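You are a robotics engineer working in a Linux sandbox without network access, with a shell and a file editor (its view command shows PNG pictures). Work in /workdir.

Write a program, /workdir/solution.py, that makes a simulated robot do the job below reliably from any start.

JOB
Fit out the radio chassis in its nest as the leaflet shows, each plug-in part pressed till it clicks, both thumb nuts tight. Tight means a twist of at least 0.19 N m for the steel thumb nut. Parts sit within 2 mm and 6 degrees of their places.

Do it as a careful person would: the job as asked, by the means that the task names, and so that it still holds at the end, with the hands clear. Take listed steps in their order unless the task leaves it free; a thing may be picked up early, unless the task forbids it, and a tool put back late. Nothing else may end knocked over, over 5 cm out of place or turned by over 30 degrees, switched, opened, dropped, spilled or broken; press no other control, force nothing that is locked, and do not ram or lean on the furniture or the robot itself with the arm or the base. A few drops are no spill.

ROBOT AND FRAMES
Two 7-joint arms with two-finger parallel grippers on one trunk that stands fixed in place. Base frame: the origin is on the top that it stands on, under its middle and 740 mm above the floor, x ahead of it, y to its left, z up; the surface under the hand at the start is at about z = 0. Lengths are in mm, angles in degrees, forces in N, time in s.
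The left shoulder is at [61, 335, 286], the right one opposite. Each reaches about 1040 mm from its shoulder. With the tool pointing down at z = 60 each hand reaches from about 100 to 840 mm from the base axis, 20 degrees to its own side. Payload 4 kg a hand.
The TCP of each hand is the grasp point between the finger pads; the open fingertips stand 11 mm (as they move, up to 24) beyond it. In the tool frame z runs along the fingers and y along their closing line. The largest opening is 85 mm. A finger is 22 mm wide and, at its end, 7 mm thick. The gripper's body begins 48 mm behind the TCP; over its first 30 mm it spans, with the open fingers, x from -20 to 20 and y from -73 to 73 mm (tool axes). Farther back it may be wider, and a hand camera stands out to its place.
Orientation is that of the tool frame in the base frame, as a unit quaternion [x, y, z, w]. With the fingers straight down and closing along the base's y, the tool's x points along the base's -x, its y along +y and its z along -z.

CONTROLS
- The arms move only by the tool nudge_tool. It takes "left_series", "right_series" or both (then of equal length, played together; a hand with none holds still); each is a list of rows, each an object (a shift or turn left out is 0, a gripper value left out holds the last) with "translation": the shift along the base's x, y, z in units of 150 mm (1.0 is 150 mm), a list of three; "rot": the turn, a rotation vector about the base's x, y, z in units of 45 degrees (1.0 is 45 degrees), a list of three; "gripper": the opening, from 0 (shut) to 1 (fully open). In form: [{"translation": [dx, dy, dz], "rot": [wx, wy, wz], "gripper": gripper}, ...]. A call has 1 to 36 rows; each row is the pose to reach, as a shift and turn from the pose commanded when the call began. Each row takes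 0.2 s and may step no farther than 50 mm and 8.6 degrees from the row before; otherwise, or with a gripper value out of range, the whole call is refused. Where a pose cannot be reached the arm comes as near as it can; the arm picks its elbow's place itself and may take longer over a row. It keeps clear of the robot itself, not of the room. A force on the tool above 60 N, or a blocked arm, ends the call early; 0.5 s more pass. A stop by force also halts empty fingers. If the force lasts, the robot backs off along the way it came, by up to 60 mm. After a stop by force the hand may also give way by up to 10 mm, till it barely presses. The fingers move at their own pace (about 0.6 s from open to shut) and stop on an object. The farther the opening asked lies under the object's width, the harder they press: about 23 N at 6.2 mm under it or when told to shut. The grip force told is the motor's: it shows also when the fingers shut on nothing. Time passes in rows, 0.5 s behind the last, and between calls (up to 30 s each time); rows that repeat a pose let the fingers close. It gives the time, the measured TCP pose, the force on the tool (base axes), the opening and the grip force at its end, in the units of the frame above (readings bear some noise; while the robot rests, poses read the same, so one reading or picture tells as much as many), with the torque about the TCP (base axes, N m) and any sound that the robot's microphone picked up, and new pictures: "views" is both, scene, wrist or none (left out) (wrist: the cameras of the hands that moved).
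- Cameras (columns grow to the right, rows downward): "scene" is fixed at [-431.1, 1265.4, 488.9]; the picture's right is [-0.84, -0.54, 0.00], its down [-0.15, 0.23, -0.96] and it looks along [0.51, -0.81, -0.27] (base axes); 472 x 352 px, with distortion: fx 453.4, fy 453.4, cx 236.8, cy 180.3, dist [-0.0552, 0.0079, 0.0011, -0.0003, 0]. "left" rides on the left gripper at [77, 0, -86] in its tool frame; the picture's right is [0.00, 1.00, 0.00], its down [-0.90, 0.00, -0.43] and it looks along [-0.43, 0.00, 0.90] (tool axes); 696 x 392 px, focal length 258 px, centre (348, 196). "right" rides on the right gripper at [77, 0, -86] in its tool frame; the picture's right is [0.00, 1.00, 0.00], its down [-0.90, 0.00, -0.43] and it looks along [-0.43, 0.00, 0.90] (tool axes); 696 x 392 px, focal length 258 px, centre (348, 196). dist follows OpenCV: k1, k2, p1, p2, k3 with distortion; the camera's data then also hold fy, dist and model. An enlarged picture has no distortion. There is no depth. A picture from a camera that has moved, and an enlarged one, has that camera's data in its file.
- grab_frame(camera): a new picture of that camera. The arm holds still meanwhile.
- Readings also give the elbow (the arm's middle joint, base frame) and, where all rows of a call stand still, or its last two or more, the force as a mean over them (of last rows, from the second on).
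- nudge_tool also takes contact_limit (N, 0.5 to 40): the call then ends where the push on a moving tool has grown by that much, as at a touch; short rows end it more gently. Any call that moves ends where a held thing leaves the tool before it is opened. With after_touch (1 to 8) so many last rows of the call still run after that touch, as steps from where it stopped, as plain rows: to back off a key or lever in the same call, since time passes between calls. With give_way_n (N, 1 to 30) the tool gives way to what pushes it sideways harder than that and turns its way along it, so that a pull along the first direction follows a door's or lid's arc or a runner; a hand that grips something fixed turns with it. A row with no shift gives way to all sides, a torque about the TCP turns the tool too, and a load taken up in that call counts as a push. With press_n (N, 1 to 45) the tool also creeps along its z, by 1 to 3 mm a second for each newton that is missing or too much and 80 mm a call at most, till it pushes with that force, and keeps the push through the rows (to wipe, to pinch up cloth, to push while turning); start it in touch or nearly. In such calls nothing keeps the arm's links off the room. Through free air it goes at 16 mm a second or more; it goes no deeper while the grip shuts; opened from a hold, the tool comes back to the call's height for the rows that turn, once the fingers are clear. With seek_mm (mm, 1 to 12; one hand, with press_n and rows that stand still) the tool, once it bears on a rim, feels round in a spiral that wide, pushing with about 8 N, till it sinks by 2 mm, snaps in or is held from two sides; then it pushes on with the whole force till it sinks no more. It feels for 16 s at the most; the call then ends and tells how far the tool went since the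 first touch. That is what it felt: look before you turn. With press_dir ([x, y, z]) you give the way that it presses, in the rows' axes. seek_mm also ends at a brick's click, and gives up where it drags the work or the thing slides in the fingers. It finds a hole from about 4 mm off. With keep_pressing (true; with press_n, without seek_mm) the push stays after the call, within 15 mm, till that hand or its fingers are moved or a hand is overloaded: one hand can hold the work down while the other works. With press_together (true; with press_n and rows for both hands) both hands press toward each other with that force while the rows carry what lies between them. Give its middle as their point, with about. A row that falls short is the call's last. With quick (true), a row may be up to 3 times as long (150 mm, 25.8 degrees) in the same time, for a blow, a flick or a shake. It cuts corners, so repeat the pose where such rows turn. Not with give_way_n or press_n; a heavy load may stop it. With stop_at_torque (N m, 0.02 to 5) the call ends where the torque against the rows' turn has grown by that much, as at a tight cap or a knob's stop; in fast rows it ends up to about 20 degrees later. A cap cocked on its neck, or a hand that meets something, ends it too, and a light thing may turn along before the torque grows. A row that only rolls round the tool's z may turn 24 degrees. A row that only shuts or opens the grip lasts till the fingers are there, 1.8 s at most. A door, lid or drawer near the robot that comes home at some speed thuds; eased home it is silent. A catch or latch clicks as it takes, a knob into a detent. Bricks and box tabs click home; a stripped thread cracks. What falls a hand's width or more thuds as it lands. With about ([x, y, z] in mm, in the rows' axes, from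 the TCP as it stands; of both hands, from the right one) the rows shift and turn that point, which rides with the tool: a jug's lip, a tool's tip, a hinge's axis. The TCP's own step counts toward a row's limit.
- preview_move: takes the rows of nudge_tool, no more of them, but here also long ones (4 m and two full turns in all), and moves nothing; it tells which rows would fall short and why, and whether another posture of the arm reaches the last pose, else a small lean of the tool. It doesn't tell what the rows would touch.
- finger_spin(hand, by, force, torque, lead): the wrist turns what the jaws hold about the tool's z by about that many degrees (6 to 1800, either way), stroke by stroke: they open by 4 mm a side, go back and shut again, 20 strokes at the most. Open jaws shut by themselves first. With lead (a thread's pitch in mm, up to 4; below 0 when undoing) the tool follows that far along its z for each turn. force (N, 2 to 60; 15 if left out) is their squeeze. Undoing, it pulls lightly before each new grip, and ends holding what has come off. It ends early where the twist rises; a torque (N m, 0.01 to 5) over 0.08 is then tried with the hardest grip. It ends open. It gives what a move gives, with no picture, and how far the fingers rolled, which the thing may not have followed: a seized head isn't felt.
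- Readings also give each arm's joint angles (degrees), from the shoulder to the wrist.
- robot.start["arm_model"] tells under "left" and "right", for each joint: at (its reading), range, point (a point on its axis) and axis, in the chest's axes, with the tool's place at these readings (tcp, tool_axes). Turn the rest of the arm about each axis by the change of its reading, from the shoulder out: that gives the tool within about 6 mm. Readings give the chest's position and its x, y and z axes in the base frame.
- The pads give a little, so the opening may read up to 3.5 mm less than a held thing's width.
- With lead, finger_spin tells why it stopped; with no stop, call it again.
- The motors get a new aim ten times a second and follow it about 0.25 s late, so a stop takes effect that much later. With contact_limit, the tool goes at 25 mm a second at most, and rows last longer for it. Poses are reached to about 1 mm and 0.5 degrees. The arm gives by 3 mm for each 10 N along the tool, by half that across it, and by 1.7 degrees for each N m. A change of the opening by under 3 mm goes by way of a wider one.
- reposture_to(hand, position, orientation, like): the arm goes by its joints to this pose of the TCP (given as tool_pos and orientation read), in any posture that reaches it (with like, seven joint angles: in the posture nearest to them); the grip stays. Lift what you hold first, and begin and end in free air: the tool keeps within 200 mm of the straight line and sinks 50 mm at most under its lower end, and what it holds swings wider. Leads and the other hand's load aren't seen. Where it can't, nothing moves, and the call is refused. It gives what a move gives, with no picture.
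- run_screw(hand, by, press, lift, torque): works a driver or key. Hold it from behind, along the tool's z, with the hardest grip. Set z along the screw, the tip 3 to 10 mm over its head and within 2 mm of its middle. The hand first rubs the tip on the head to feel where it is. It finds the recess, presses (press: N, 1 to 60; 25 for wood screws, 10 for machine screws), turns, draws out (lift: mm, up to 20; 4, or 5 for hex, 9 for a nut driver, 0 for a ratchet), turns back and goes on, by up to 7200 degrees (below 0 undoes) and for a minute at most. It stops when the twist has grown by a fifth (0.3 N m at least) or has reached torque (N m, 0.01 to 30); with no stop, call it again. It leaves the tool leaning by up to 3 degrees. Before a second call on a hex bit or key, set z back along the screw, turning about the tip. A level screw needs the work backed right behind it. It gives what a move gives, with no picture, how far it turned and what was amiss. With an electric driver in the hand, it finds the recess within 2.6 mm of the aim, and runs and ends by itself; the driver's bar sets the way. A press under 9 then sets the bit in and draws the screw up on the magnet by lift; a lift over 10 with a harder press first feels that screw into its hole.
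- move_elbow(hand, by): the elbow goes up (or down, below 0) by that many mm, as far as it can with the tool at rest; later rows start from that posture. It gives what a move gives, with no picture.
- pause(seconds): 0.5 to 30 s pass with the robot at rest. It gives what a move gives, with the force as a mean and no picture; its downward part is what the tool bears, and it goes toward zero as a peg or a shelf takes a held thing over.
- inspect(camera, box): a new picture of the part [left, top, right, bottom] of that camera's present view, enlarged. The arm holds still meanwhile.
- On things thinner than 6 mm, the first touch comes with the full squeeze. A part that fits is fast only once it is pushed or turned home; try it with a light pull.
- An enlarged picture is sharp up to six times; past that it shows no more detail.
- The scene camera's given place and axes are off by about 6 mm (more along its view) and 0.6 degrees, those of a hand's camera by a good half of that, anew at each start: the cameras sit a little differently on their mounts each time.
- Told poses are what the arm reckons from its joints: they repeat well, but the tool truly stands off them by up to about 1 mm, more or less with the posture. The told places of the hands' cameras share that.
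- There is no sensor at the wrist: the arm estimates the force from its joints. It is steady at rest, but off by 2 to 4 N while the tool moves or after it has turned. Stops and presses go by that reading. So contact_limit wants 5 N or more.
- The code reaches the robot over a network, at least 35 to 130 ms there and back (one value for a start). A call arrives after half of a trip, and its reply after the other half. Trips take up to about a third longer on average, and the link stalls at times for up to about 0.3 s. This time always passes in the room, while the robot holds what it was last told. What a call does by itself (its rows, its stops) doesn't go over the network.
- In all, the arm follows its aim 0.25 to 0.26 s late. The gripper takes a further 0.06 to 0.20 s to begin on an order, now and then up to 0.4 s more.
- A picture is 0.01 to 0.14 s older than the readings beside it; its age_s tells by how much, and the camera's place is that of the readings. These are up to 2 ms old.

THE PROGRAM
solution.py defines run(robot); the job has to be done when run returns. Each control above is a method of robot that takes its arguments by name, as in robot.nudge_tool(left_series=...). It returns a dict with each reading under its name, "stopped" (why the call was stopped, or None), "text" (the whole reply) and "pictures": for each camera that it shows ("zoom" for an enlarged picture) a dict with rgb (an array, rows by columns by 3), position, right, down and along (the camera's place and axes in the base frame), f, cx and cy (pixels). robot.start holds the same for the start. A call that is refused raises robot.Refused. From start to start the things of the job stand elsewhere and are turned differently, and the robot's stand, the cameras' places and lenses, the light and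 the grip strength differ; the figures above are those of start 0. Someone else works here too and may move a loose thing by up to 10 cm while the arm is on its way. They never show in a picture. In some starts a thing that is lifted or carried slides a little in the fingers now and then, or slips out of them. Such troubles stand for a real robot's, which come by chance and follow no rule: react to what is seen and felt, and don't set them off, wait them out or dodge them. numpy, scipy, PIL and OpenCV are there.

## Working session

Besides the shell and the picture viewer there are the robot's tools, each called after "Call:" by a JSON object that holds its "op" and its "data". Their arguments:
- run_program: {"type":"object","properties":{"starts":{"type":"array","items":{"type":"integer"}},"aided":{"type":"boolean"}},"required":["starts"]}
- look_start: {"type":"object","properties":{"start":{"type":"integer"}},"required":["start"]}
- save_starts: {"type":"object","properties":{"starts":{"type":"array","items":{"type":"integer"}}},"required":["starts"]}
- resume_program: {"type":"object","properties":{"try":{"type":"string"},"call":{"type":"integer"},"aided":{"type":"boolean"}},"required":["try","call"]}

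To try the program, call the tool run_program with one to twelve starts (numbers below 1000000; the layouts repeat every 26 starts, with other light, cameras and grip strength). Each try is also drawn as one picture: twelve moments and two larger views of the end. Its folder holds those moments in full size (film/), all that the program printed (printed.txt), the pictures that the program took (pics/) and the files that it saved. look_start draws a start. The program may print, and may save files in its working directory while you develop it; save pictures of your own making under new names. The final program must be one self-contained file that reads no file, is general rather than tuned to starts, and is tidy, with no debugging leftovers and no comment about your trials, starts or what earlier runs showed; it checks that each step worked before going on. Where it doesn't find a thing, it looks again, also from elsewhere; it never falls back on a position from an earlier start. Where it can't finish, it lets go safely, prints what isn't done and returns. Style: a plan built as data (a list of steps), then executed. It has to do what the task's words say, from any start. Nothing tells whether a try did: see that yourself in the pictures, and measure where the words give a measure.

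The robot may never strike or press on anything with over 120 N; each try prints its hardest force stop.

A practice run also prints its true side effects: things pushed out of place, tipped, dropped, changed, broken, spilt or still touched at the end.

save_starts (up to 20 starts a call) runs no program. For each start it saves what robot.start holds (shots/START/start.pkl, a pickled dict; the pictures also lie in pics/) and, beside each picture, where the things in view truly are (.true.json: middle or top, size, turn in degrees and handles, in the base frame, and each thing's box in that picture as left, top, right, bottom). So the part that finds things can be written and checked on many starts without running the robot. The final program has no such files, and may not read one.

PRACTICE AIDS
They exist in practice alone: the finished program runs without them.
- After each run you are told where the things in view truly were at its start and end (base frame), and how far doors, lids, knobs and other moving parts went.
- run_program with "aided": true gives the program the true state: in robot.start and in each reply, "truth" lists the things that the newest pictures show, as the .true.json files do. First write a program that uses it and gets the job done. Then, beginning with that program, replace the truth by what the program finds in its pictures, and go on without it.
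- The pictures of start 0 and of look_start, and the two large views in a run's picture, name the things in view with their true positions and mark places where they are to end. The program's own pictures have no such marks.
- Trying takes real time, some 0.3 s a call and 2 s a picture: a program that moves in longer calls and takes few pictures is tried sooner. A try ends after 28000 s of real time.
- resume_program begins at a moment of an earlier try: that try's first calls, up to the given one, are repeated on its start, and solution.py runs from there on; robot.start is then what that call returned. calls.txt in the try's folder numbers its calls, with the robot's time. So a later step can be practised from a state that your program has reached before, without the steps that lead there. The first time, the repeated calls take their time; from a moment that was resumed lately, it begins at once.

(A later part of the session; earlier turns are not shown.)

```bash
cd /workdir && cat src/e_body.py src/f_ways.py
```

```text
# ---------------------------------------------------------------- the robot's body and the room

SHOULDER = {"left": np.array([60.0, 330.0, 285.0]), "right": np.array([60.0, -330.0, 285.0])}
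JOINT_SIGN = {"left": np.array([-1, 1, 1, 1, 1, 1, 1]), "right": np.array([1, 1, -1, 1, -1, 1, -1])}
JOINT_LOW, JOINT_HIGH = np.array([[-170, -122, -170, 10, -170, -114, -168], [170, 122, 170, 143, 170, 114, 168]])
UPPER_ARM, FOREARM, HAND = 420.8, 314.3, 309.5
CAMERA = pose_of((77, 0, -86.1), (0, -25.5, 0)) @ at(yaw=90)
FOCAL_LENGTH, PICTURE = 257.7, np.array([696, 392])


def fingertip(opening):
    """How far the fingertips stand beyond the TCP."""
    return np.sqrt(57.0 ** 2 - (opening / 2 - 6) ** 2) - 33.0


def upright_tool(side, x, y, z, roll=0.0):
    """The tool straight down at a point; without roll, its camera is on the side away from the shoulder."""
    return at(x, y, z, np.degrees(np.arctan2(y - SHOULDER[side][1], x - SHOULDER[side][0])) + 180 + roll) @ DOWN


def joints_for(side, pose, swivel=0.0):
    """The joint angles for a tool pose, with the elbow swung that far from its highest place; or None."""
    reach = pose[:3, 3] - HAND * pose[:3, 2] - SHOULDER[side]
    span = np.linalg.norm(reach)
    if not UPPER_ARM - FOREARM < span < UPPER_ARM + FOREARM:
        return None
    along = reach / span
    out = pose_of(turn=-swivel * along)[:3, :3] @ unit(Z - along * along[2])
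    cosine = (UPPER_ARM ** 2 + span ** 2 - FOREARM ** 2) / (2 * span * UPPER_ARM)
    upper, hinge = cosine * along + np.sqrt(1 - cosine ** 2) * out, np.cross(out, along)
    frame = np.stack([np.cross(hinge, upper), hinge, upper], 1)
    bend = np.degrees(np.arccos(np.clip(upper @ (reach - UPPER_ARM * upper) / FOREARM, -1, 1)))
    wrist = (frame @ pose_of(turn=bend * Y)[:3, :3]).T @ pose[:3, :3] * [-1, -1, 1]
    joints = wrap(np.r_[swing_angles(frame, 2), bend, swing_angles(wrist, 0)]) * JOINT_SIGN[side]
    return joints if (joints >= JOINT_LOW).all() and (joints <= JOINT_HIGH).all() else None


def swing_angles(turn, small):
    """A rotation as turns about z, y and z, of which the one with that index is within a right angle."""
    angles = np.degrees([np.arctan2(turn[1, 2], turn[0, 2]), np.arccos(np.clip(turn[2, 2], -1, 1)),
                         np.arctan2(turn[2, 1], -turn[2, 0])])
    return angles if abs(angles[small]) <= 90 else angles * [1, -1, 1] + [180, 0, 180]


def links(side, joints):
    """The elbows, wrists and tool poses for some rows of joint angles."""
    angles = np.atleast_2d(joints) * JOINT_SIGN[side] + [0, 0, 0, 0, 0, 0, 180]
    upper = Rotation.from_euler("ZYZ", angles[:, :3], degrees=True)
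    fore = upper * Rotation.from_euler("YZ", angles[:, 3:5], degrees=True)
    tool = np.tile(np.eye(4), (len(angles), 1, 1))
    tool[:, :3, :3] = (fore * Rotation.from_euler("YZ", angles[:, 5:], degrees=True)).as_matrix()
    elbow = SHOULDER[side] + upper.apply(UPPER_ARM * Z)
    wrist = elbow + fore.apply(FOREARM * Z)
    tool[:, :3, 3] = wrist + HAND * tool[:, :3, 2]
    return elbow, wrist, tool


def hand_balls(opening):
    """The gripper and its camera as balls (x, y, z, radius) in the tool frame."""
    tip, half = fingertip(opening), opening / 2
    balls = [(0, 0, z, 46) for z in (-135, -190, -250)] + [(0, 0, -95, 40), (80, 0, -106, 21)]
    for s in (1, -1):
        balls += [(52, 22 * s, -165, 30), (0, 18 * s, -68, 22), (0, s * (half / 2 + 36), tip - 88, 20)]
        balls += [(x, s * (half + 3.5), tip - up, 3.5) for x in (-7.5, 0, 7.5) for up in (3.5, 12, 21)]
        balls += [(x, s * (half + out), tip - up, r) for x in (-6, 6) for out, up, r in ((5, 30, 6), (9, 41, 8), (22, 52, 10))]
    return np.array(balls, float)


ARM_BALLS = 8


def body_balls(side, joints, hand):
    """A whole arm as balls in the base frame, for each row of joint angles; the hand's come last."""
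    elbow, wrist, tool = links(side, joints)
    chain = [(SHOULDER[side] + share * (elbow - SHOULDER[side]), 52) for share in (0.35, 0.55, 0.75)] + [(elbow, 68)]
    chain += [(elbow + share * (wrist - elbow), 50) for share in (0.25, 0.5, 0.75, 1.0)]
    centres = np.concatenate([np.stack([centre for centre, _ in chain], 1),
                              hand[:, :3] @ tool[:, :3, :3].transpose(0, 2, 1) + tool[:, None, :3, 3]], 1)
    radii = np.r_[[radius for _, radius in chain], hand[:, 3]]
    return np.concatenate([centres, np.broadcast_to(radii[:, None], centres.shape[:2] + (1,))], 2)


@dataclass(eq=False)
class Solid:
    """A box, grown all round by a radius, that the arms keep a margin away from."""
    pose: np.ndarray
    half: tuple
    radius: float = 0.0
    margin: float = 0.0

    def points(self):
        box = corners(-np.array(self.half), self.half)
        return apply(self.pose, (box[:, None] + self.radius * DIRECTIONS).reshape(-1, 3))


DIRECTIONS = np.array([unit(d) for d in itertools.product((-1, 0, 1), repeat=3) if any(d)])


def block_solid(pose, x, y, length, width, low, high, margin=0.0):
    return Solid(pose @ at(x, y, (low + high) / 2), (length / 2, width / 2, (high - low) / 2), margin=margin)


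def ball_solids(balls, margin=0.0):
    return [Solid(at(*ball[:3]), (0, 0, 0), ball[3], margin) for ball in balls]


class Space:
    """Tells how far points are from some solids."""

    def __init__(self, solids):
        frames = inverse(np.array([solid.pose for solid in solids]))
        self.axes, self.origins = frames[:, :3, :3].reshape(-1, 3).T, frames[:, :3, 3].ravel()
        self.halves = np.ravel([solid.half for solid in solids])
        self.radii = np.array([solid.radius + solid.margin for solid in solids])

    def distance(self, points):
        beyond = np.abs(points @ self.axes + self.origins) - self.halves
        x, y, z = beyond[..., 0::3], beyond[..., 1::3], beyond[..., 2::3]
        outside = np.sqrt(np.maximum(x, 0) ** 2 + np.maximum(y, 0) ** 2 + np.maximum(z, 0) ** 2)
        return (outside + np.minimum(np.maximum(np.maximum(x, y), z), 0) - self.radii).min(-1)

    def clearance(self, balls):
        return self.distance(balls[..., :3]) - balls[..., 3]

    def in_sight(self, eye, points):
        """Whether the lines from the eye to some points are free."""
        return self.distance(eye + np.linspace(0.05, 0.95, 13)[:, None, None] * (points - eye)).min(0) > 0


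BENCH_SIZE = np.array([800.0, 1200.0])
LEAFLET_SHEET = np.array([(-210, -97, 1), (210, -97, 1), (210, 38, 265), (-210, 38, 265)], float)
TRUNK = [Solid(at(60, 330, 140), (0, 0, 140), 46, 14), Solid(at(60, -330, 140), (0, 0, 140), 46, 14),
         Solid(at(-20, 0, 0), (0, 0, 0), 58, 6), Solid(at(-35, 0, 92), (95, 27, 13), 0, 10),
         Solid(pose_of((-80, 0, 400), (0, -13.1, 0)), (0, 0, 308), 22, 14)]


class Room:
    """What is known of the bench and of all that stands on it."""

    def __init__(self, bench, leaflet):
        self.bench, self.leaflet = bench, leaflet
        self.things = []

    def uprights(self):
        """The robot's trunk and the leaflet's stand."""
        sheet = self.leaflet @ pose_of((0, -29.5, 133), (-27.1, 0, 0))
        return TRUNK + [Solid(sheet @ at(0, 25, 0), (210, 25, 149), margin=10),
                        block_solid(self.leaflet, 0, 50, 420, 100, 0, 190, 10)]

    def solids(self, without=None):
        """All that an arm may hit, apart from the other arm; walls run behind the bench and at its right end."""
        depth, width = BENCH_SIZE
        around = [block_solid(self.bench, 0, 0, 4000, 4000, -100, 0),
                  block_solid(self.bench, depth / 2 + 500, 0, 1000, 4000, 0, 2000, 20),
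                  block_solid(self.bench, 0, -width / 2 - 500, 4000, 1000, 0, 2000, 20)]
        return around + self.uprights() + [block_solid(thing.pose, *block) for thing in self.things
                                           if thing is not without for block in thing.kind.blocks]


# ---------------------------------------------------------------- postures and ways between them

CARRY_HEIGHT = 95.0     # a carried thing's foot stays this high, well over the studs
LOOK_BACK = 75.0        # the tool stands this far back from a thing to look at it


@dataclass(eq=False)
class Station:
    """Tool poses that an arm takes in turn, the first reached by its joints, with one swing of the elbow."""
    side: str
    poses: list
    joints: np.ndarray
    hand: np.ndarray
    cost: float


def station_for(side, poses, hand, space):
    """The most comfortable station for these poses, or None."""
    best = None
    for swivel in (0, 20, -20, 40, -40, 60, -60):
        if best and best.cost <= 0.15 * abs(swivel):
            break
        joints = [joints_for(side, pose, swivel) for pose in poses]
        if any(row is None for row in joints):
            continue
        joints = np.array(joints)
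        balls = body_balls(side, joints, hand)
        clear = space.clearance(balls).min(0)
        if clear[ARM_BALLS:].min() < 0:
            return None
        if clear.min() >= 0:
            crowded = np.maximum(0, 1 - clear / np.clip(balls[0, :, 3], 3, 25)) ** 2 * np.clip(balls[0, :, 3] / 2, 1, 10)
            strained = np.maximum(0, 1 - np.minimum(joints - JOINT_LOW, JOINT_HIGH - joints).min(0) / 15) ** 2
            cost = crowded.sum() + 8 * strained.sum() + 0.15 * abs(swivel)
            if not best or cost < best.cost:
                best = Station(side, poses, joints, hand, cost)
    return best


def waypoints(side, rolls):
    """Postures high over the bench, to pass through or to wait in."""
    found = []
    for azimuth, (reach, z) in itertools.product(range(-135, 136, 15), ((300, 210), (480, 210), (260, 400), (480, 400))):
        joints = joints_for(side, upright_tool(side, *apply(at(*SHOULDER[side][:2], z, azimuth), reach * X)))
        found += [np.r_[joints[:6], roll] for roll in rolls if joints is not None]
    return found


def sweep(start, end):
    """The joint angles along a move."""
    return np.linspace(start, end, 3 + int(np.abs(end - start)[:6].max() / 2.5 + abs(end[6] - start[6]) / 10))


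def route(side, start, goal, hand, space):
    """Postures that lead to the goal by plain joint moves, all clear of the space; or None."""
    nodes = [start, goal] + waypoints(side, {start[6], goal[6], 0.0})
    for tool, up in itertools.product(links(side, [start, goal])[2], (60, 140, 260)):
        nodes += [joints for joints in [joints_for(side, shifted(tool, up * Z))] if joints is not None]
    clear = space.clearance(body_balls(side, nodes, hand))
    needed = np.minimum(15, clear[:2].min(0) - 3)
    nodes = np.array(nodes)[(clear >= needed).all(1)]
    lengths = np.abs(nodes[:, None] - nodes[None])
    lengths = lengths.max(2) + 0.3 * lengths[..., :6].sum(2) + 30 * (1 - np.eye(len(nodes)))

    def free(a, b):
        joints = sweep(nodes[a], nodes[b])
        track = links(side, joints)[2][:, :3, 3]
        return (np.linalg.norm(track - np.linspace(track[0], track[-1], len(track)), axis=1).max() < 170
                and track[:, 2].min() > track[[0, -1], 2].min() - 35
                and all((space.clearance(body_balls(side, rows, hand)) >= needed).all() for rows in (joints[2::4], joints)))

    queue, reached = [(0.0, 0.0, (0,))], set()
    for _ in range(6000):
        if not queue:
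            break
        _, length, path = heapq.heappop(queue)
        if path[-1] in reached or len(path) > 1 and not free(*path[-2:]):
            continue
        if path[-1] == 1:
            return nodes[list(path[1:])]
        reached.add(path[-1])
        for k in set(range(len(nodes))) - reached:
            heapq.heappush(queue, (length + lengths[path[-1], k] + lengths[k, 1], length + lengths[path[-1], k], path + (k,)))
    return None


@dataclass(eq=False)
class Grasp:
    """The tool's pose in a thing's frame, and the thing's width between the fingers."""
    pose: np.ndarray
    width: float


def grasp_of(kind, turn, pitch, fitting):
    """The grasp from above, turned about the thing's axis and pitched about the fingers' closing line."""
    x, y, length, width, low, high = kind.blocks[-1]
    width = length if turn % 180 and kind.symmetry >= 180 else width
    lowest = (kind.rim if fitting else low + 0.5) + 1.5
    tips = max(kind.tips, lowest + 11 * abs(np.sin(np.radians(pitch))))
    middle = (high - tips) / 2
    pose = at(x, y, tips + middle * np.cos(np.radians(pitch)), turn) @ DOWN @ pose_of(turn=pitch * Y)
    return Grasp(pose @ at(z=middle - fingertip(width)), width)


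@dataclass(eq=False)
class Transfer:
    """How one arm takes a thing and brings it to a goal pose."""
    grasp: Grasp
    goal: np.ndarray
    take: Station
    leave: Station
    cost: float


class Planner:
    """Chooses the arm, the grasp and the postures for moving one thing."""

    def __init__(self, room, thing, shunned, postures):
        self.thing, self.kind, self.shunned, self.postures = thing, thing.kind, shunned, postures
        self.space, self.sight = Space(room.solids(without=thing)), Space(room.uprights()[-2:])

    def station(self, side, poses, opening):
        station = station_for(side, poses, hand_balls(opening), self.space)
        if station:
            station.cost += sum(25 for other, pose in self.shunned if other == side and max(gap(pose, poses[0])) < 6)
        return station

    def taking(self, side, pose, grasp):
        tool = pose @ grasp.pose
        look = tool @ at(z=-LOOK_BACK)
        if self.sight.in_sight((look @ CAMERA)[:3, 3], apply(pose, self.kind.outer()[1::2] * [0.5, 0.5, 1])).all():
            station = self.station(side, [look, shifted(tool, 22 * Z), tool, shifted(tool, CARRY_HEIGHT * Z)], grasp.width + 12)
            if station:
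                station.cost += travel_price(self.postures[side], station.joints[0])
            return station

    def leaving(self, side, goal, grasp, spinning=False):
        tool = goal @ grasp.pose
        high = shifted(tool, max(35, CARRY_HEIGHT - goal[2, 3]) * Z)
        station = self.station(side, [high, tool], grasp.width + 6)
        if station and spinning:
            joints = [np.r_[station.joints[1, :6], roll] for roll in range(-180, 180, 15)]
            station.cost += 3 * max(0, 10 - self.space.clearance(body_balls(side, joints, station.hand[:5]))[:, ARM_BALLS:].min())
        return station

    def direct(self, pose, goal, action):
        """The best way to fit the thing from that pose with one grasp, or None."""
        kind, best = self.kind, None
        turns = range(0, 360, min(180, kind.symmetry))
        for pitch, side in itertools.product((0,) if action == "screw" else (0, 8, -8, 16, -16, 24, -24), SHOULDER):
            price = 0.4 * abs(pitch) + 0.04 * pitch ** 2
            if best and best.cost <= price:
                break
            grasps = {turn: grasp_of(kind, turn, pitch, True) for turn in turns}
            takes = {turn: self.taking(side, pose, grasps[turn]) for turn in turns}
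            leaves = {turn: any(takes.values()) and self.leaving(side, goal, grasps[turn], action == "screw") for turn in turns}
            for a, b in itertools.product(turns, repeat=2):
                if takes[a] and leaves[b] and (b - a) % kind.symmetry == 0:
                    cost = price + takes[a].cost + leaves[b].cost + travel_price(takes[a].joints[-1], leaves[b].joints[0])
                    if not best or cost < best.cost:
                        best = Transfer(grasps[a], goal @ at(yaw=b - a), takes[a], leaves[b], cost)
        return best

    def easiest_take(self):
        """The best (cost, grasp, station) for lifting the thing just to set it down elsewhere, or None."""
        kind, best = self.kind, None
        turns = range(0, 360, 180 if kind.blocks[-1][2] > 60 or kind is BOARD else min(90, kind.symmetry))
        for pitch, side in itertools.product((0, 10, -10, 20, -20, 30, -30, 40, -40, 50, -50), SHOULDER):
            price = 0.2 * abs(pitch) + 0.005 * pitch ** 2
            if best and best[0] <= price:
                break
            for turn in turns:
                grasp = grasp_of(kind, turn, pitch, False)
                take = self.taking(side, self.thing.pose, grasp)
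                if take and (not best or price + take.cost < best[0]):
                    best = price + take.cost, grasp, take
        return best

    def via_bench(self, price, grasp, take, spots, goal, action):
        """The best way to set the thing down at one of some free spots, from where it can be fitted; or None."""
        best = None
        for spot, yaw in itertools.product(spots, range(0, 360, 45)):
            rest = at(*spot[:2], 0, yaw)
            leave = self.leaving(take.side, rest, grasp)
            if leave and (not best or price + leave.cost < best.cost - 15):
                onward = self.direct(rest, goal, action)
                cost = price + leave.cost + travel_price(take.joints[-1], leave.joints[0]) + (onward.cost if onward else np.inf)
                if onward and (not best or cost < best.cost):
                    best = Transfer(grasp, rest, take, leave, cost)
        return best


def travel_price(start, end):
    return 0.02 * np.abs(start - end).max()
```

```bash
cd /workdir && cat src/g_sight.py src/h_arm.py
```

```text
# ---------------------------------------------------------------- finding things in pictures

def bench_tint(view):
    """The commonest warm colour on the surface in front of the robot."""
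    places = view.on_plane(view.pixels()[::3, ::3], 0)
    tints = tint_of(view.soft[::3, ::3])[(abs(places[..., 0] - 280) < 280) & (abs(places[..., 1]) < 620)]
    tints = tints[(tints[:, 2] > 4.2) & (abs(tints[:, 1] + 0.33) < 0.23) & (abs(tints[:, 0] - 0.11) < 0.19)]
    if not len(tints):
        raise Trouble("the bench is not in view")
    groups = [np.linalg.norm(tints[:, :2] - tint[:2], axis=1) < 0.045 for tint in tints[::1 + len(tints) // 200]]
    return np.median(tints[max(groups, key=np.sum)], 0)


def bench_evidence(view, points):
    """1 where a point shows as bare bench, -1 where it shows as something else, 0 where it does not show."""
    pixels = view.project(points)
    return np.where(view.shows(pixels) & ((points - view.eye) @ view.pose[:3, 2] > 50), view.read(view.bare, pixels) * 2 - 1, 0)


def find_bench(views):
    """The bench's pose: the rectangle of its size that holds the most of its colour."""
    line = np.arange(-1100, 1101, 10.0)
    grid = np.stack(np.meshgrid(line + 250, line, [0.0], indexing="ij"), -1)[:, :, 0]
    evidence = np.array([bench_evidence(view, grid) for view in views])
    bare = cv2.morphologyEx((evidence.max(0) > 0).astype(np.uint8), cv2.MORPH_OPEN, np.ones((3, 3)))
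    worth = np.where(bare, 1, -0.5 * evidence.any(0)).astype(np.float32)
    found = []
    for yaw in np.arange(-80, 80.1, 0.5):
        turned = cv2.warpAffine(worth, cv2.getRotationMatrix2D((110, 110), -yaw, 1), worth.shape)
        sums = cv2.boxFilter(turned, -1, (BENCH_SIZE[::-1] // 10 + 1).astype(int), normalize=False, borderType=cv2.BORDER_CONSTANT)
        found.append((sums.max(), yaw, *line[list(np.unravel_index(sums.argmax(), sums.shape))]))
    _, yaw, x, y = max(found)
    return at(250, 0, 0, yaw) @ at(x, y)


def on_bench(bench, points, inset=0.0):
    return (np.abs(apply(inverse(bench), points)[..., :2]) < BENCH_SIZE / 2 - inset).all(-1)


def leaflet_shape():
    shape, face = Shape(8.0), unit((0, -264, 135))
    for a, b in zip(LEAFLET_SHEET, np.roll(LEAFLET_SHEET, 1, 0)):
        shape.line(a, b, face, unit((a + b) / 2 - LEAFLET_SHEET.mean(0)), -1)
    return shape


LEAFLET, BENCH = leaflet_shape(), Shape(16.0).rect(0, 0, *BENCH_SIZE, 0, 1)


def find_leaflet(views, bench):
    """The leaflet's pose: where a sheet that faces the robot has bare bench just outside its edges alone."""
    edge, out = LEAFLET.rows[::2, :3], LEAFLET.rows[::2, 9:12]
    rings = np.stack([np.maximum(edge + 12 * out, [-999, -999, 0]) - 6 * Y, edge - 8 * out, edge - 30 * out])
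    guesses = [bench @ at(*guess) for guess in itertools.product(range(180, 321, 8), range(-300, 301, 10), [0], range(-108, -71, 3))]
    points = np.array([apply(guess, rings) for guess in guesses])
    score = sum((bench_evidence(view, points) > 0).sum(2) @ [1, -1, -1] for view in views)
    return guesses[score.argmax()]


def true_up(views, shape, pose):
    """The pose of the bench or the leaflet, fitted to the borders of the bare bench."""
    return refine([view.silhouette() for view in views], shape, pose, (10, 10, 0.01, 0.01, 0.01, 2), (24, 16, 10, 6))[0]


WHITE = (-0.07, 0.18)


def resemblance(tints, kind):
    """How like a kind's colour each tint is, from 0 to 1; glare weakens a colour but keeps its hue."""
    red, blue = np.subtract(kind.tint[:2], WHITE)
    strength = np.hypot(red, blue)
    axes = at(yaw=np.degrees(np.arctan2(blue, red)))[:3, :3] / [0.085 + 0.28 * strength, 0.075 + 0.08 * strength, 0.42]
    return np.exp(-0.5 * (((tints - np.float32(kind.tint)) @ np.float32(axes)) ** 2).sum(-1))


def top_points(kind, pose):
    """Points spread over the upper face of a thing."""
    x, y, length, width, low, high = kind.blocks[0]
    half = np.array([length, width, high - low]) / 2
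    up = np.abs(pose[2, :3]).argmax()
    lines = [np.linspace(-0.7, 0.7, 9) * half[k] if k != up else [np.sign(pose[2, k]) * half[k]] for k in range(3)]
    return apply(pose @ at(x, y, (low + high) / 2), list(itertools.product(*lines)))


def filled(view, kind, pose):
    """The share of a thing's top that shows in its colour, or None if too little of it shows."""
    pixels = view.project(top_points(kind, pose))
    pixels = pixels[view.shows(pixels)]
    if len(pixels) > 40:
        return ((resemblance(view.read(view.tints, pixels), kind) > 0.1) & ~view.read(view.bare, pixels)).mean()


def apartness(view, kind, pose):
    """The share of bare bench in a narrow ring round a thing."""
    points = apply(pose, kind.outer() if kind.symmetry > 30 else np.vstack(
        [apply(at(yaw=yaw), kind.outer() * [0.71, 0.71, 1]) for yaw in range(0, 90, 15)]))
    ring = (view.cover(points, 5) > view.cover(points, 2)) & (view.hidden == 0)
    return view.bare[ring].mean() if ring.any() else 0.0


def settle(view, kind, pose, reach):
    """The exact pose of a thing that rests near a guess, and how well its edges fit there."""
    reaches = [r for r in (8, 5, 3, 2, 1.4, 1, 0.6, 0.4) if 0.8 / view.scale(pose[:3, 3]) <= r <= reach] or [reach]
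    if kind is BOARD:
        return refine([view], kind.shape, pose, (5, 5, 6, 4, 4, 3), reaches)
    slack = (4, 4, 0.01 if kind.symmetry == 30 else min(8, 400 / kind.size[0]))
    middle = at(*pose[:3, 3])
    x, quality = fit([view], kind.shape, lambda x, _: middle @ at(x[0], x[1], 0, x[2]) @ inverse(middle) @ pose, slack, reaches)
    return middle @ at(x[0], x[1], 0, x[2]) @ inverse(middle) @ pose, quality


def judge(view, kind, guess, reach):
    """The (score, pose) for a thing near a guess: by its edges, its colour, and how well it shows."""
    pose, quality = settle(view, kind, guess, reach)
    shown = view.shows(view.outline(kind.shape, pose)[1]).mean()
    return quality * np.sqrt(filled(view, kind, pose) or 0) * min(1, shown / 0.9) ** 2 * (0.3 + 0.7 * apartness(view, kind, pose)), pose


def could_be(view, kind, pixels):
    """Those of a patch's pixels that have a kind's colour, if the patch may well hold such a thing; or None."""
    length, width, height = kind.size
    alike = pixels[resemblance(view.read(view.tints, pixels), kind) > 0.15]
    area = view.scale(view.on_plane(pixels.mean(0), 0)) ** -2
    fits = len(alike) * area > 0.15 * length * width and len(pixels) * area < 12 * (length + height) * (width + height)
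    return alike.tolist() if fits else None


def recognise(view, kind, blob):
    """The best (score, pose) for a thing of that kind within a patch, given as a layer of the picture."""
    length, _, height = kind.size
    pixels = np.argwhere(blob & ~view.bare & (view.hidden == 0))[:, ::-1]
    alike = len(pixels) and could_be(view, kind, pixels)
    if not alike:
        return 0.0, None
    places = view.on_plane(alike[::3], 0.8 * height)
    middle = np.median(places, 0)
    step = np.clip(length / 40, 1.5, 4)
    radius = np.clip(np.percentile(np.linalg.norm(places - middle, axis=1), 95) - length / 4, 5 * step, 12 * step)
    yaws = [0] if kind.symmetry == 30 else np.arange(0, kind.symmetry, min(10, np.degrees(2.5 * step / length)))
    guesses = [at(*middle[:2], 6 if kind is BOARD else 0, yaw) for yaw in yaws]
    return best_of(judge(view, kind, guess, 2 * step) for _, guess in search(view, kind.shape, guesses, radius, step)[:4])


def best_of(results):
    return max(results, key=lambda result: result[0])


def find_again(view, kind, pose):
    """The (score, pose) for a thing that should be at about that pose; of its like turns, the nearest."""
    score, found = best_of([judge(view, kind, pose, 2), judge(view, kind, pose, 5),
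                            recognise(view, kind, view.cover(apply(pose, kind.outer()), 12) > 0)])
    if found is None or kind.symmetry == 30:
        return score, pose if found is None else shifted(pose, (found - pose)[:3, 3])
    return score, min((found @ at(yaw=turn) for turn in range(0, 360, kind.symmetry)), key=lambda like: gap(like, pose)[1])


def bench_layer(view, bench):
    """The part of the picture that lies within the bench's edges."""
    bare = view.bare & (view.hidden == 0) & on_bench(bench, view.on_plane(view.pixels(), 0), -10)
    bare = cv2.morphologyEx(bare.astype(np.uint8), cv2.MORPH_OPEN, np.ones((5, 5)))
    layer = np.zeros_like(bare)
    if bare.any():
        cv2.fillConvexPoly(layer, cv2.convexHull(cv2.findNonZero(bare)), 1)
    return cv2.erode(layer, np.ones((5, 5))) > 0


def blobs(view, within):
    """Layers for the patches that are not bare bench, the largest first."""
    odd = cv2.morphologyEx((within & ~view.bare & (view.hidden == 0)).astype(np.uint8), cv2.MORPH_OPEN, np.ones((2, 2)))
    count, labels, stats, middles = cv2.connectedComponentsWithStats(cv2.morphologyEx(odd, cv2.MORPH_CLOSE, np.ones((3, 3))))
    areas = {k: stats[k, cv2.CC_STAT_AREA] / view.scale(view.on_plane(middles[k], 10)) ** 2 for k in range(1, count)}
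    return [labels == k for k in sorted(areas, key=areas.get, reverse=True) if areas[k] > 60]


def steep(eye, points, angle=42):
    """Whether points are seen from no farther off the vertical than that."""
    return np.linalg.norm((points - eye)[..., :2], axis=-1) < eye[2] * np.tan(np.radians(angle))


def redness(views, point):
    """How red the pictures are round a point."""
    spots = point + np.array(list(itertools.product((-1.5, 0, 1.5), repeat=3)))
    return sum(view.read(view.tints, view.project(spots))[:, 0].max() for view in views if view.shows(view.project(point)))


# ---------------------------------------------------------------- one arm

class Arm:
    """An arm with its gripper and camera. Its poses are given as its camera sees the room."""

    def __init__(self, robot, side):
        self.robot, self.side = robot, side
        self.mount = np.eye(4)      # how the camera sits off its told place
        self.offsets = []           # the tool's place by the camera's data less its reading
        self.bench = None           # the bench's tint in this camera
        self.chassis = None         # where this arm finds the chassis
        self.sounds = []
        self.load = self.held = None
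        self.read(robot.start)
        self.aim = self.reading

    def read(self, reply):
        self.reading = pose_of(reply[f"{self.side}_tool_pos"])
        self.reading[:3, :3] = Rotation.from_quat(reply[f"{self.side}_orientation"]).as_matrix()
        self.joints = np.array(reply[f"{self.side}_joint angles"], float)
        self.opening = reply[f"{self.side}_grip_width"]
        self.stopped = reply["stopped"]
        self.sounds += re.findall(r"snap|click|pop|thud", " ".join(re.findall(r"heard:.*", reply["text"])))

    def call(self, control, **arguments):
        try:
            reply = getattr(self.robot, control)(**arguments)
        except self.robot.Refused as refusal:
            raise Trouble(f"the robot refused a move: {refusal}") from None
        self.read(reply)
        return reply

    @property
    def bias(self):
        return np.mean(self.offsets[-6:], 0) if self.offsets else np.zeros(3)

    @property
    def pose(self):
        return shifted(self.reading, self.bias)

    def check(self, goal):
        """Makes sure that the tool has come to its goal and still holds its load."""
        distance, angle = gap(self.reading, goal)
        self.aim = self.reading if self.stopped or distance > 4 or angle > 3 else goal
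        if self.load and self.opening < 0.5 * min(self.load.kind.size):
            raise Trouble(f"the {self.load.kind.name} left the fingers")
        return self.aim is goal

    def swing(self, pose, joints):
        """Goes to a pose by the joints."""
        goal = shifted(pose, -self.bias)
        self.call("reposture_to", hand=self.side, position=goal[:3, 3].tolist(),
                  orientation=Rotation.from_matrix(goal[:3, :3]).as_quat().tolist(), like=joints.tolist())
        if not self.check(goal):
            raise Trouble(f"the arm did not reach its posture: {self.stopped}")

    def shift(self, pose, step, opening=None, **limits):
        """Goes straight to a pose, in rows of that length; tells whether it got there."""
        goal = shifted(pose, -self.bias)
        way, turn = goal[:3, 3] - self.aim[:3, 3], turn_of(goal @ inverse(self.aim))
        count = int(np.clip(np.ceil(max(np.linalg.norm(way) / step, np.linalg.norm(turn) / 6)), 1, 35))
        rows = [{"translation": (way * share / 150).tolist(), "rot": (turn * share / 45).tolist()}
                for share in [*np.arange(1, count + 1) / count, 1]]
        if opening is not None:
            rows[0]["gripper"] = opening / 85
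        self.call("nudge_tool", **{f"{self.side}_series": rows}, **limits)
        return self.check(goal)

    def move(self, pose, step=25.0, opening=None):
        if not self.shift(pose, step, opening):
            raise Trouble(f"the hand did not reach its place: {self.stopped}")

    def rise(self, height, step=25.0):
        self.move(shifted(self.aim, self.bias + height * Z), step)

    def push(self, pose, force, step):
        """Goes straight down to a pose till it meets that force; tells whether it met it."""
        if self.shift(pose, step, contact_limit=force):
            return False
        self.aim = shifted(pose, [-self.bias[0], -self.bias[1], self.reading[2, 3] - pose[2, 3]])
        return True

    def feel(self, pose, force, step):
        """Like push, but a stop counts only when it comes twice at one height."""
        height = np.inf
        while self.push(pose, force, step):
            if self.reading[2, 3] > height - 0.8:
                return True
            height = self.reading[2, 3]
        return False

    def grip(self, opening):
        self.call("nudge_tool", **{f"{self.side}_series": [{"gripper": opening / 85}] * 3})

    def rest(self):
        self.call("pause", seconds=0.5)

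    def picture(self, points=None):
        """A view from the camera, enlarged to some points if they are given, with the fingers marked."""
        if points is None:
            picture = self.robot.grab_frame(camera=self.side)["pictures"][self.side]
        else:
            local = apply(inverse(self.pose @ CAMERA @ self.mount), points)
            pixels = (PICTURE / 2 + FOCAL_LENGTH * local[:, :2] / np.maximum(local[:, 2:], 10)).clip(0, PICTURE)
            box = np.r_[np.minimum(pixels.min(0), PICTURE - 16), np.maximum(pixels.max(0), pixels.min(0) + 16).clip(0, PICTURE)]
            picture = self.robot.inspect(camera=self.side, box=box.tolist())["pictures"]["zoom"]
        view = View(picture, self.mount)
        self.offsets.append((view.told @ inverse(CAMERA))[:3, 3] - self.reading[:3, 3])
        self.hide_fingers(view)
        return view

    def hide_fingers(self, view):
        tool, tip, half = view.told @ inverse(CAMERA), fingertip(self.opening), self.opening / 2
        for s in (1, -1):
            view.hide(apply(tool, corners((-11.5, s * (half + 0.5), tip - 40), (11.5, s * (half + 9), tip))), 0.5)
            view.hide(apply(tool, corners((-20, s * (half - 3), tip - 75), (20, s * (half + 32), tip - 38))), 1)
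            view.hide(apply(tool, corners((-20, 0, -90), (20, s * (half + 25), -46))), 1)

    def balls(self):
        return body_balls(self.side, self.joints, hand_balls(self.opening))[0]

    def carrying(self):
        """The hand with its load, as balls in the tool frame."""
        hand = hand_balls(self.opening)
        if not self.load:
            return hand
        length, width, _ = self.load.kind.size
        foot = [(x, y, 4) for x in np.linspace(-length / 2, length / 2, 2 + length // 20)
                for y in np.linspace(-width / 2, width / 2, 2 + width // 20)]
        return np.vstack([hand, np.c_[apply(self.held, foot), np.full(len(foot), 4)]])
```

```bash
cd /workdir && cat src/i_cell.py
```

```text
# ---------------------------------------------------------------- both arms in the room: moving and looking

SURVEY_HEIGHT = 340.0
RECOGNISED = 0.45       # the least score at which a thing counts as found


class Cell:
    """The robot in its room: brings the arms about safely and keeps track of where things are."""

    def __init__(self, robot):
        self.arms = {side: Arm(robot, side) for side in SHOULDER}
        self.shunned = []
        views = [self.start_view(name, picture) for name, picture in robot.start["pictures"].items()]
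        bench = true_up(views, BENCH, find_bench(views))
        self.room = Room(bench, true_up(views, LEAFLET, find_leaflet(views, bench)))
        grid = [(x, y, 0) for x in range(-380, 381, 20) for y in range(-580, 581, 20)]
        cells = apply(bench, grid)
        near = np.min([np.linalg.norm((cells - shoulder)[:, :2], axis=1) for shoulder in SHOULDER.values()], 0) < 850
        self.cells = cells[near & (Space(self.room.uprights()).distance(cells + 10 * Z) > 0)]
        self.seen_bare = np.zeros(len(self.cells), bool)
        self.outlooks = [(side, pose, self.covered_from(pose)) for side, pose in self.outlook_poses()
                         if joints_for(side, pose) is not None]
        self.wide_views = []

    def start_view(self, name, picture):
        view = View(picture)
        if name in self.arms:
            self.arms[name].hide_fingers(view)
        self.hide_robot(view, name)
        bench = bench_tint(view)
        if name in self.arms:
            self.arms[name].bench = bench
        return view.compare(bench)

    def hide_robot(self, view, camera):
        for side, arm in self.arms.items():
            for solid in ball_solids(arm.balls()[:ARM_BALLS if side == camera else None]):
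                view.hide(solid.points(), 8)
        for solid in TRUNK:
            view.hide(np.maximum(solid.points(), [-np.inf, -np.inf, 0]), 5)

    def other(self, arm):
        return next(other for other in self.arms.values() if other is not arm)

    # moving

    def travel(self, station):
        """Brings an arm to the first pose of a station; the other one gives way."""
        arm = self.arms[station.side]
        hand, solids = arm.carrying(), self.room.solids(without=arm.load)
        try:
            way = route(arm.side, arm.joints, station.joints[0], hand, Space(solids))
            if way is not None:
                track = np.vstack([sweep(a, b)[::2] for a, b in zip([arm.joints, *way], way)] + [station.joints])
                self.give_way(self.other(arm), body_balls(arm.side, track, hand).reshape(-1, 4))
                way = route(arm.side, arm.joints, station.joints[0], hand, Space(solids + ball_solids(self.other(arm).balls(), 10)))
            if way is None:
                raise Trouble("there is no free way for the arm")
            self.follow(arm, way[:-1])
            arm.swing(station.poses[0], station.joints[0])
        except Trouble:
            self.shunned.append((station.side, station.poses[0]))
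            raise
        return arm

    @staticmethod
    def follow(arm, way):
        for joints in way:
            arm.swing(links(arm.side, joints)[2][0], joints)

    def give_way(self, arm, needed):
        """Takes an idle arm to a posture well away from some balls, unless it is already."""
        hand = arm.carrying()

        def room_left(joints):
            balls = body_balls(arm.side, joints, hand)[0]
            return (cdist(balls[:, :3], needed[:, :3]) - balls[:, 3:] - needed[:, 3]).min()

        def worth(joints):
            tool = links(arm.side, joints)[2][0, :3, 3]
            aside = min(500, np.linalg.norm((tool - self.room.bench[:3, 3])[:2])) + 0.3 * tool[2]
            return min(90, room_left(joints)) + 0.1 * aside - 0.1 * np.abs(joints - arm.joints).max()

        now = room_left(arm.joints)
        if now > 50:
            return
        space = Space(self.room.solids() + ball_solids(self.other(arm).balls(), 10))
        places = [joints for joints in waypoints(arm.side, {np.clip(arm.joints[6], -100, 100)})
                  if space.clearance(body_balls(arm.side, joints, hand)).min() > 15 and room_left(joints) > now + 8]
        for joints in sorted(places, key=worth, reverse=True)[:4]:
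            way = route(arm.side, arm.joints, joints, hand, space)
            if way is not None:
                return self.follow(arm, way)

    # looking

    def look(self, arm, points=None, without=None):
        """A view in which the robot, the leaflet and the known things but one are marked as of no use."""
        view = arm.picture(points)
        self.hide_robot(view, arm.side)
        view.compare(arm.bench)
        if points is None and arm.pose[2, 3] > 250:
            self.wide_views.append(copy.deepcopy(view))
            self.room.bench = true_up(self.wide_views, BENCH, self.room.bench)
            self.room.leaflet = true_up(self.wide_views, LEAFLET, self.room.leaflet)
        view.hide(apply(self.room.leaflet, np.vstack([LEAFLET_SHEET, LEAFLET_SHEET[:2] * [1, -1, 0]])), 4)
        for thing in self.room.things:
            if thing is not without:
                self.hide_thing(view, thing)
        if without and not without.fitted:
            view.hidden[view.cover(apply(without.pose, without.kind.outer()), 3) > 0] = 0
            arm.hide_fingers(view)
        return view

    @staticmethod
    def hide_thing(view, thing):
        for block in thing.kind.blocks + (((0, 0, 166, 136, 0, 9),) if thing.kind is BOARD else ()):
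            view.hide(block_solid(thing.pose, *block).points(), 3)

    @staticmethod
    def outlook_poses():
        for side, azimuth, reach, roll in itertools.product(SHOULDER, range(-120, 121, 20), (260, 380, 500, 610), (0, 80, -80, 160, -160)):
            yield side, upright_tool(side, *apply(at(*SHOULDER[side][:2], SURVEY_HEIGHT, azimuth), reach * X), roll)

    def covered_from(self, pose):
        """Which cells of the bench the camera would show well from a tool pose."""
        camera = pose @ CAMERA
        local = apply(inverse(camera), self.cells)
        pixels = PICTURE / 2 + FOCAL_LENGTH * local[:, :2] / np.maximum(local[:, 2:], 1)
        covered = ((pixels > 25) & (pixels < [670, 220])).all(1) & steep(camera[:3, 3], self.cells)
        covered[covered] = Space(self.room.uprights()).in_sight(camera[:3, 3], self.cells[covered] + 20 * Z)
        return covered

    def missing(self, kinds):
        """Those of a list of kinds, which may repeat, that are not among the known things."""
        known = [thing.kind for thing in self.room.things]
        return [kind for kind in dict.fromkeys(kinds) if known.count(kind) < kinds.count(kind)]

    def survey(self, kinds, around=None, spread=150.0, tries=14):
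        """Looks over the bench, first round a place if one is given, till things of all these kinds are known."""
        interest = np.ones(len(self.cells))
        if around is not None:
            interest = 0.01 + np.exp(-0.5 * (np.linalg.norm((self.cells - around)[:, :2], axis=1) / spread) ** 2)
        outlooks = list(self.outlooks)
        for _ in range(tries):
            if not self.missing(kinds):
                return
            station, covered = self.best_outlook(outlooks, interest)
            try:
                arm = self.travel(station)
            except Trouble as trouble:
                note("survey trouble", trouble)  # dev
                continue
            arm.rest()
            interest *= np.where(self.scan(arm, kinds), 0.01, np.where(covered, 0.4, 1))
        if self.missing(kinds):
            raise Trouble("not found: " + ", ".join(kind.name for kind in self.missing(kinds)))

    def best_outlook(self, outlooks, interest):
        """Takes the most telling outlook that can be reached off the list."""
        def worth(outlook):
            side, pose, covered = outlook
            return interest[covered].sum() / (1 + np.abs(joints_for(side, pose) - self.arms[side].joints).max() / 400)

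        space = Space(self.room.solids())
        outlooks.sort(key=worth)
        while outlooks:
            side, pose, covered = outlooks.pop()
            station = station_for(side, [pose], hand_balls(self.arms[side].opening), space)
            if station and station.cost < 8:
                return station, covered
        raise Trouble("there is no place left to look from")

    def scan(self, arm, kinds):
        """Looks closely at each unknown patch in view; gives the cells that are then accounted for."""
        view = self.look(arm)
        within, unclear = bench_layer(view, self.room.bench), np.zeros_like(view.hidden)
        while self.missing(kinds):
            blob = next(iter(blobs(view, within & (unclear == 0))), None)
            if blob is None:
                break
            pixels = np.argwhere(blob)[:, ::-1]
            thing = None
            if steep(view.eye, view.on_plane(pixels.mean(0), 0), 50) and any(
                    could_be(view, kind, pixels) for kind in self.missing(kinds)):
                thing = self.identify(arm, view, blob, kinds)
            if thing:
                self.room.things.append(thing)
                self.hide_thing(view, thing)
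            else:
                unclear |= cv2.dilate(blob.astype(np.uint8), np.ones((3, 3)))
        pixels = view.project(self.cells)
        plain = cv2.erode((within & view.bare & (view.hidden == 0)).astype(np.uint8), np.ones((9, 9)))
        self.seen_bare |= view.shows(pixels) & (view.read(plain, pixels) > 0)
        known = Space(self.room.solids()[3:]).distance(self.cells + 5 * Z) < 0
        note("scan", [kind.name for kind in self.missing(kinds)], self.room.bench[:2, 3], self.room.leaflet[:2, 3])  # dev
        return known | view.shows(pixels) & (view.read(plain, pixels) > 0) & steep(view.eye, self.cells)

    def identify(self, arm, view, blob, kinds):
        """The thing that a patch shows in an enlarged picture, or None."""
        pixels = np.argwhere(blob)[:, ::-1]
        room = 14 * view.scale(view.on_plane(pixels.mean(0), 0))
        close = self.look(arm, view.on_plane(corners(pixels.min(0) - room, pixels.max(0) + room), 0))
        layer = view.read(cv2.dilate(blob.astype(np.uint8), np.ones((5, 5))), view.project(close.on_plane(close.pixels(), 0))) > 0
        results = [(*recognise(close, kind, layer), kind) for kind in self.missing(kinds)]
        score, pose, kind = best_of(results)
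        note("identify", view.on_plane(pixels.mean(0), 10), [(k.name, round(s, 2)) for s, _, k in results if s > 0.02])  # dev
        keep("blob", (close, layer, [(s, p, k.name) for s, p, k in results]))  # dev
        return Thing(kind, pose) if score > RECOGNISED else None

    def calibrate(self, arm, chassis):
        """Finds how the camera sits on the hand, and the chassis's exact place, from views of it from all round."""
        views, space = [], Space(self.room.solids())
        shifts = sorted(itertools.product(range(-60, 61, 30), range(-60, 61, 30), (0, 50)), key=np.linalg.norm)
        for roll in sorted((-135, -45, 45, 135), reverse=bool(arm.joints[6] > 0)):
            poses = (upright_tool(arm.side, *chassis.pose[:3, 3] + shift + 170 * Z, roll) @ at(-10) for shift in shifts)
            stations = (station_for(arm.side, [pose], hand_balls(arm.opening), space) for pose in poses)
            station = next((station for station in stations if station and station.cost < 8), None)
            if station:
                self.travel(station).rest()
                views.append(self.look(arm, apply(chassis.pose, CHASSIS.outer(6)), without=chassis))

        def place(x, view):
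            return view.pose @ inverse(view.told @ pose_of(x[3:6], x[6:9])) @ chassis.pose @ at(x[0], x[1], 0, x[2])

        if len(views) < 3:
            raise Trouble("the chassis cannot be seen from enough sides")
        x, quality = fit(views, CHASSIS.shape, place, (10, 10, 3, 4, 4, 4, 0.5, 0.5, 0.5), (8, 6, 4, 3, 2, 1.5, 1, 0.6, 0.4))
        note("calibrate", x, quality)  # dev
        if quality < 0.5:
            raise Trouble("the chassis does not show clearly")
        arm.mount, pose = pose_of(x[3:6], x[6:9]), chassis.pose @ at(x[0], x[1], 0, x[2])
        for view in views:
            view.pose = view.told @ arm.mount
        chassis.pose = arm.chassis = max((pose, pose @ at(yaw=180)), key=lambda pose: redness(views, apply(pose, RED_PIN)))
        note("chassis", chassis.pose[:3, 3], yaw_of(chassis.pose), [redness(views, apply(p, RED_PIN)) for p in (pose, pose @ at(yaw=180))])  # dev
        self.wide_views = []
```

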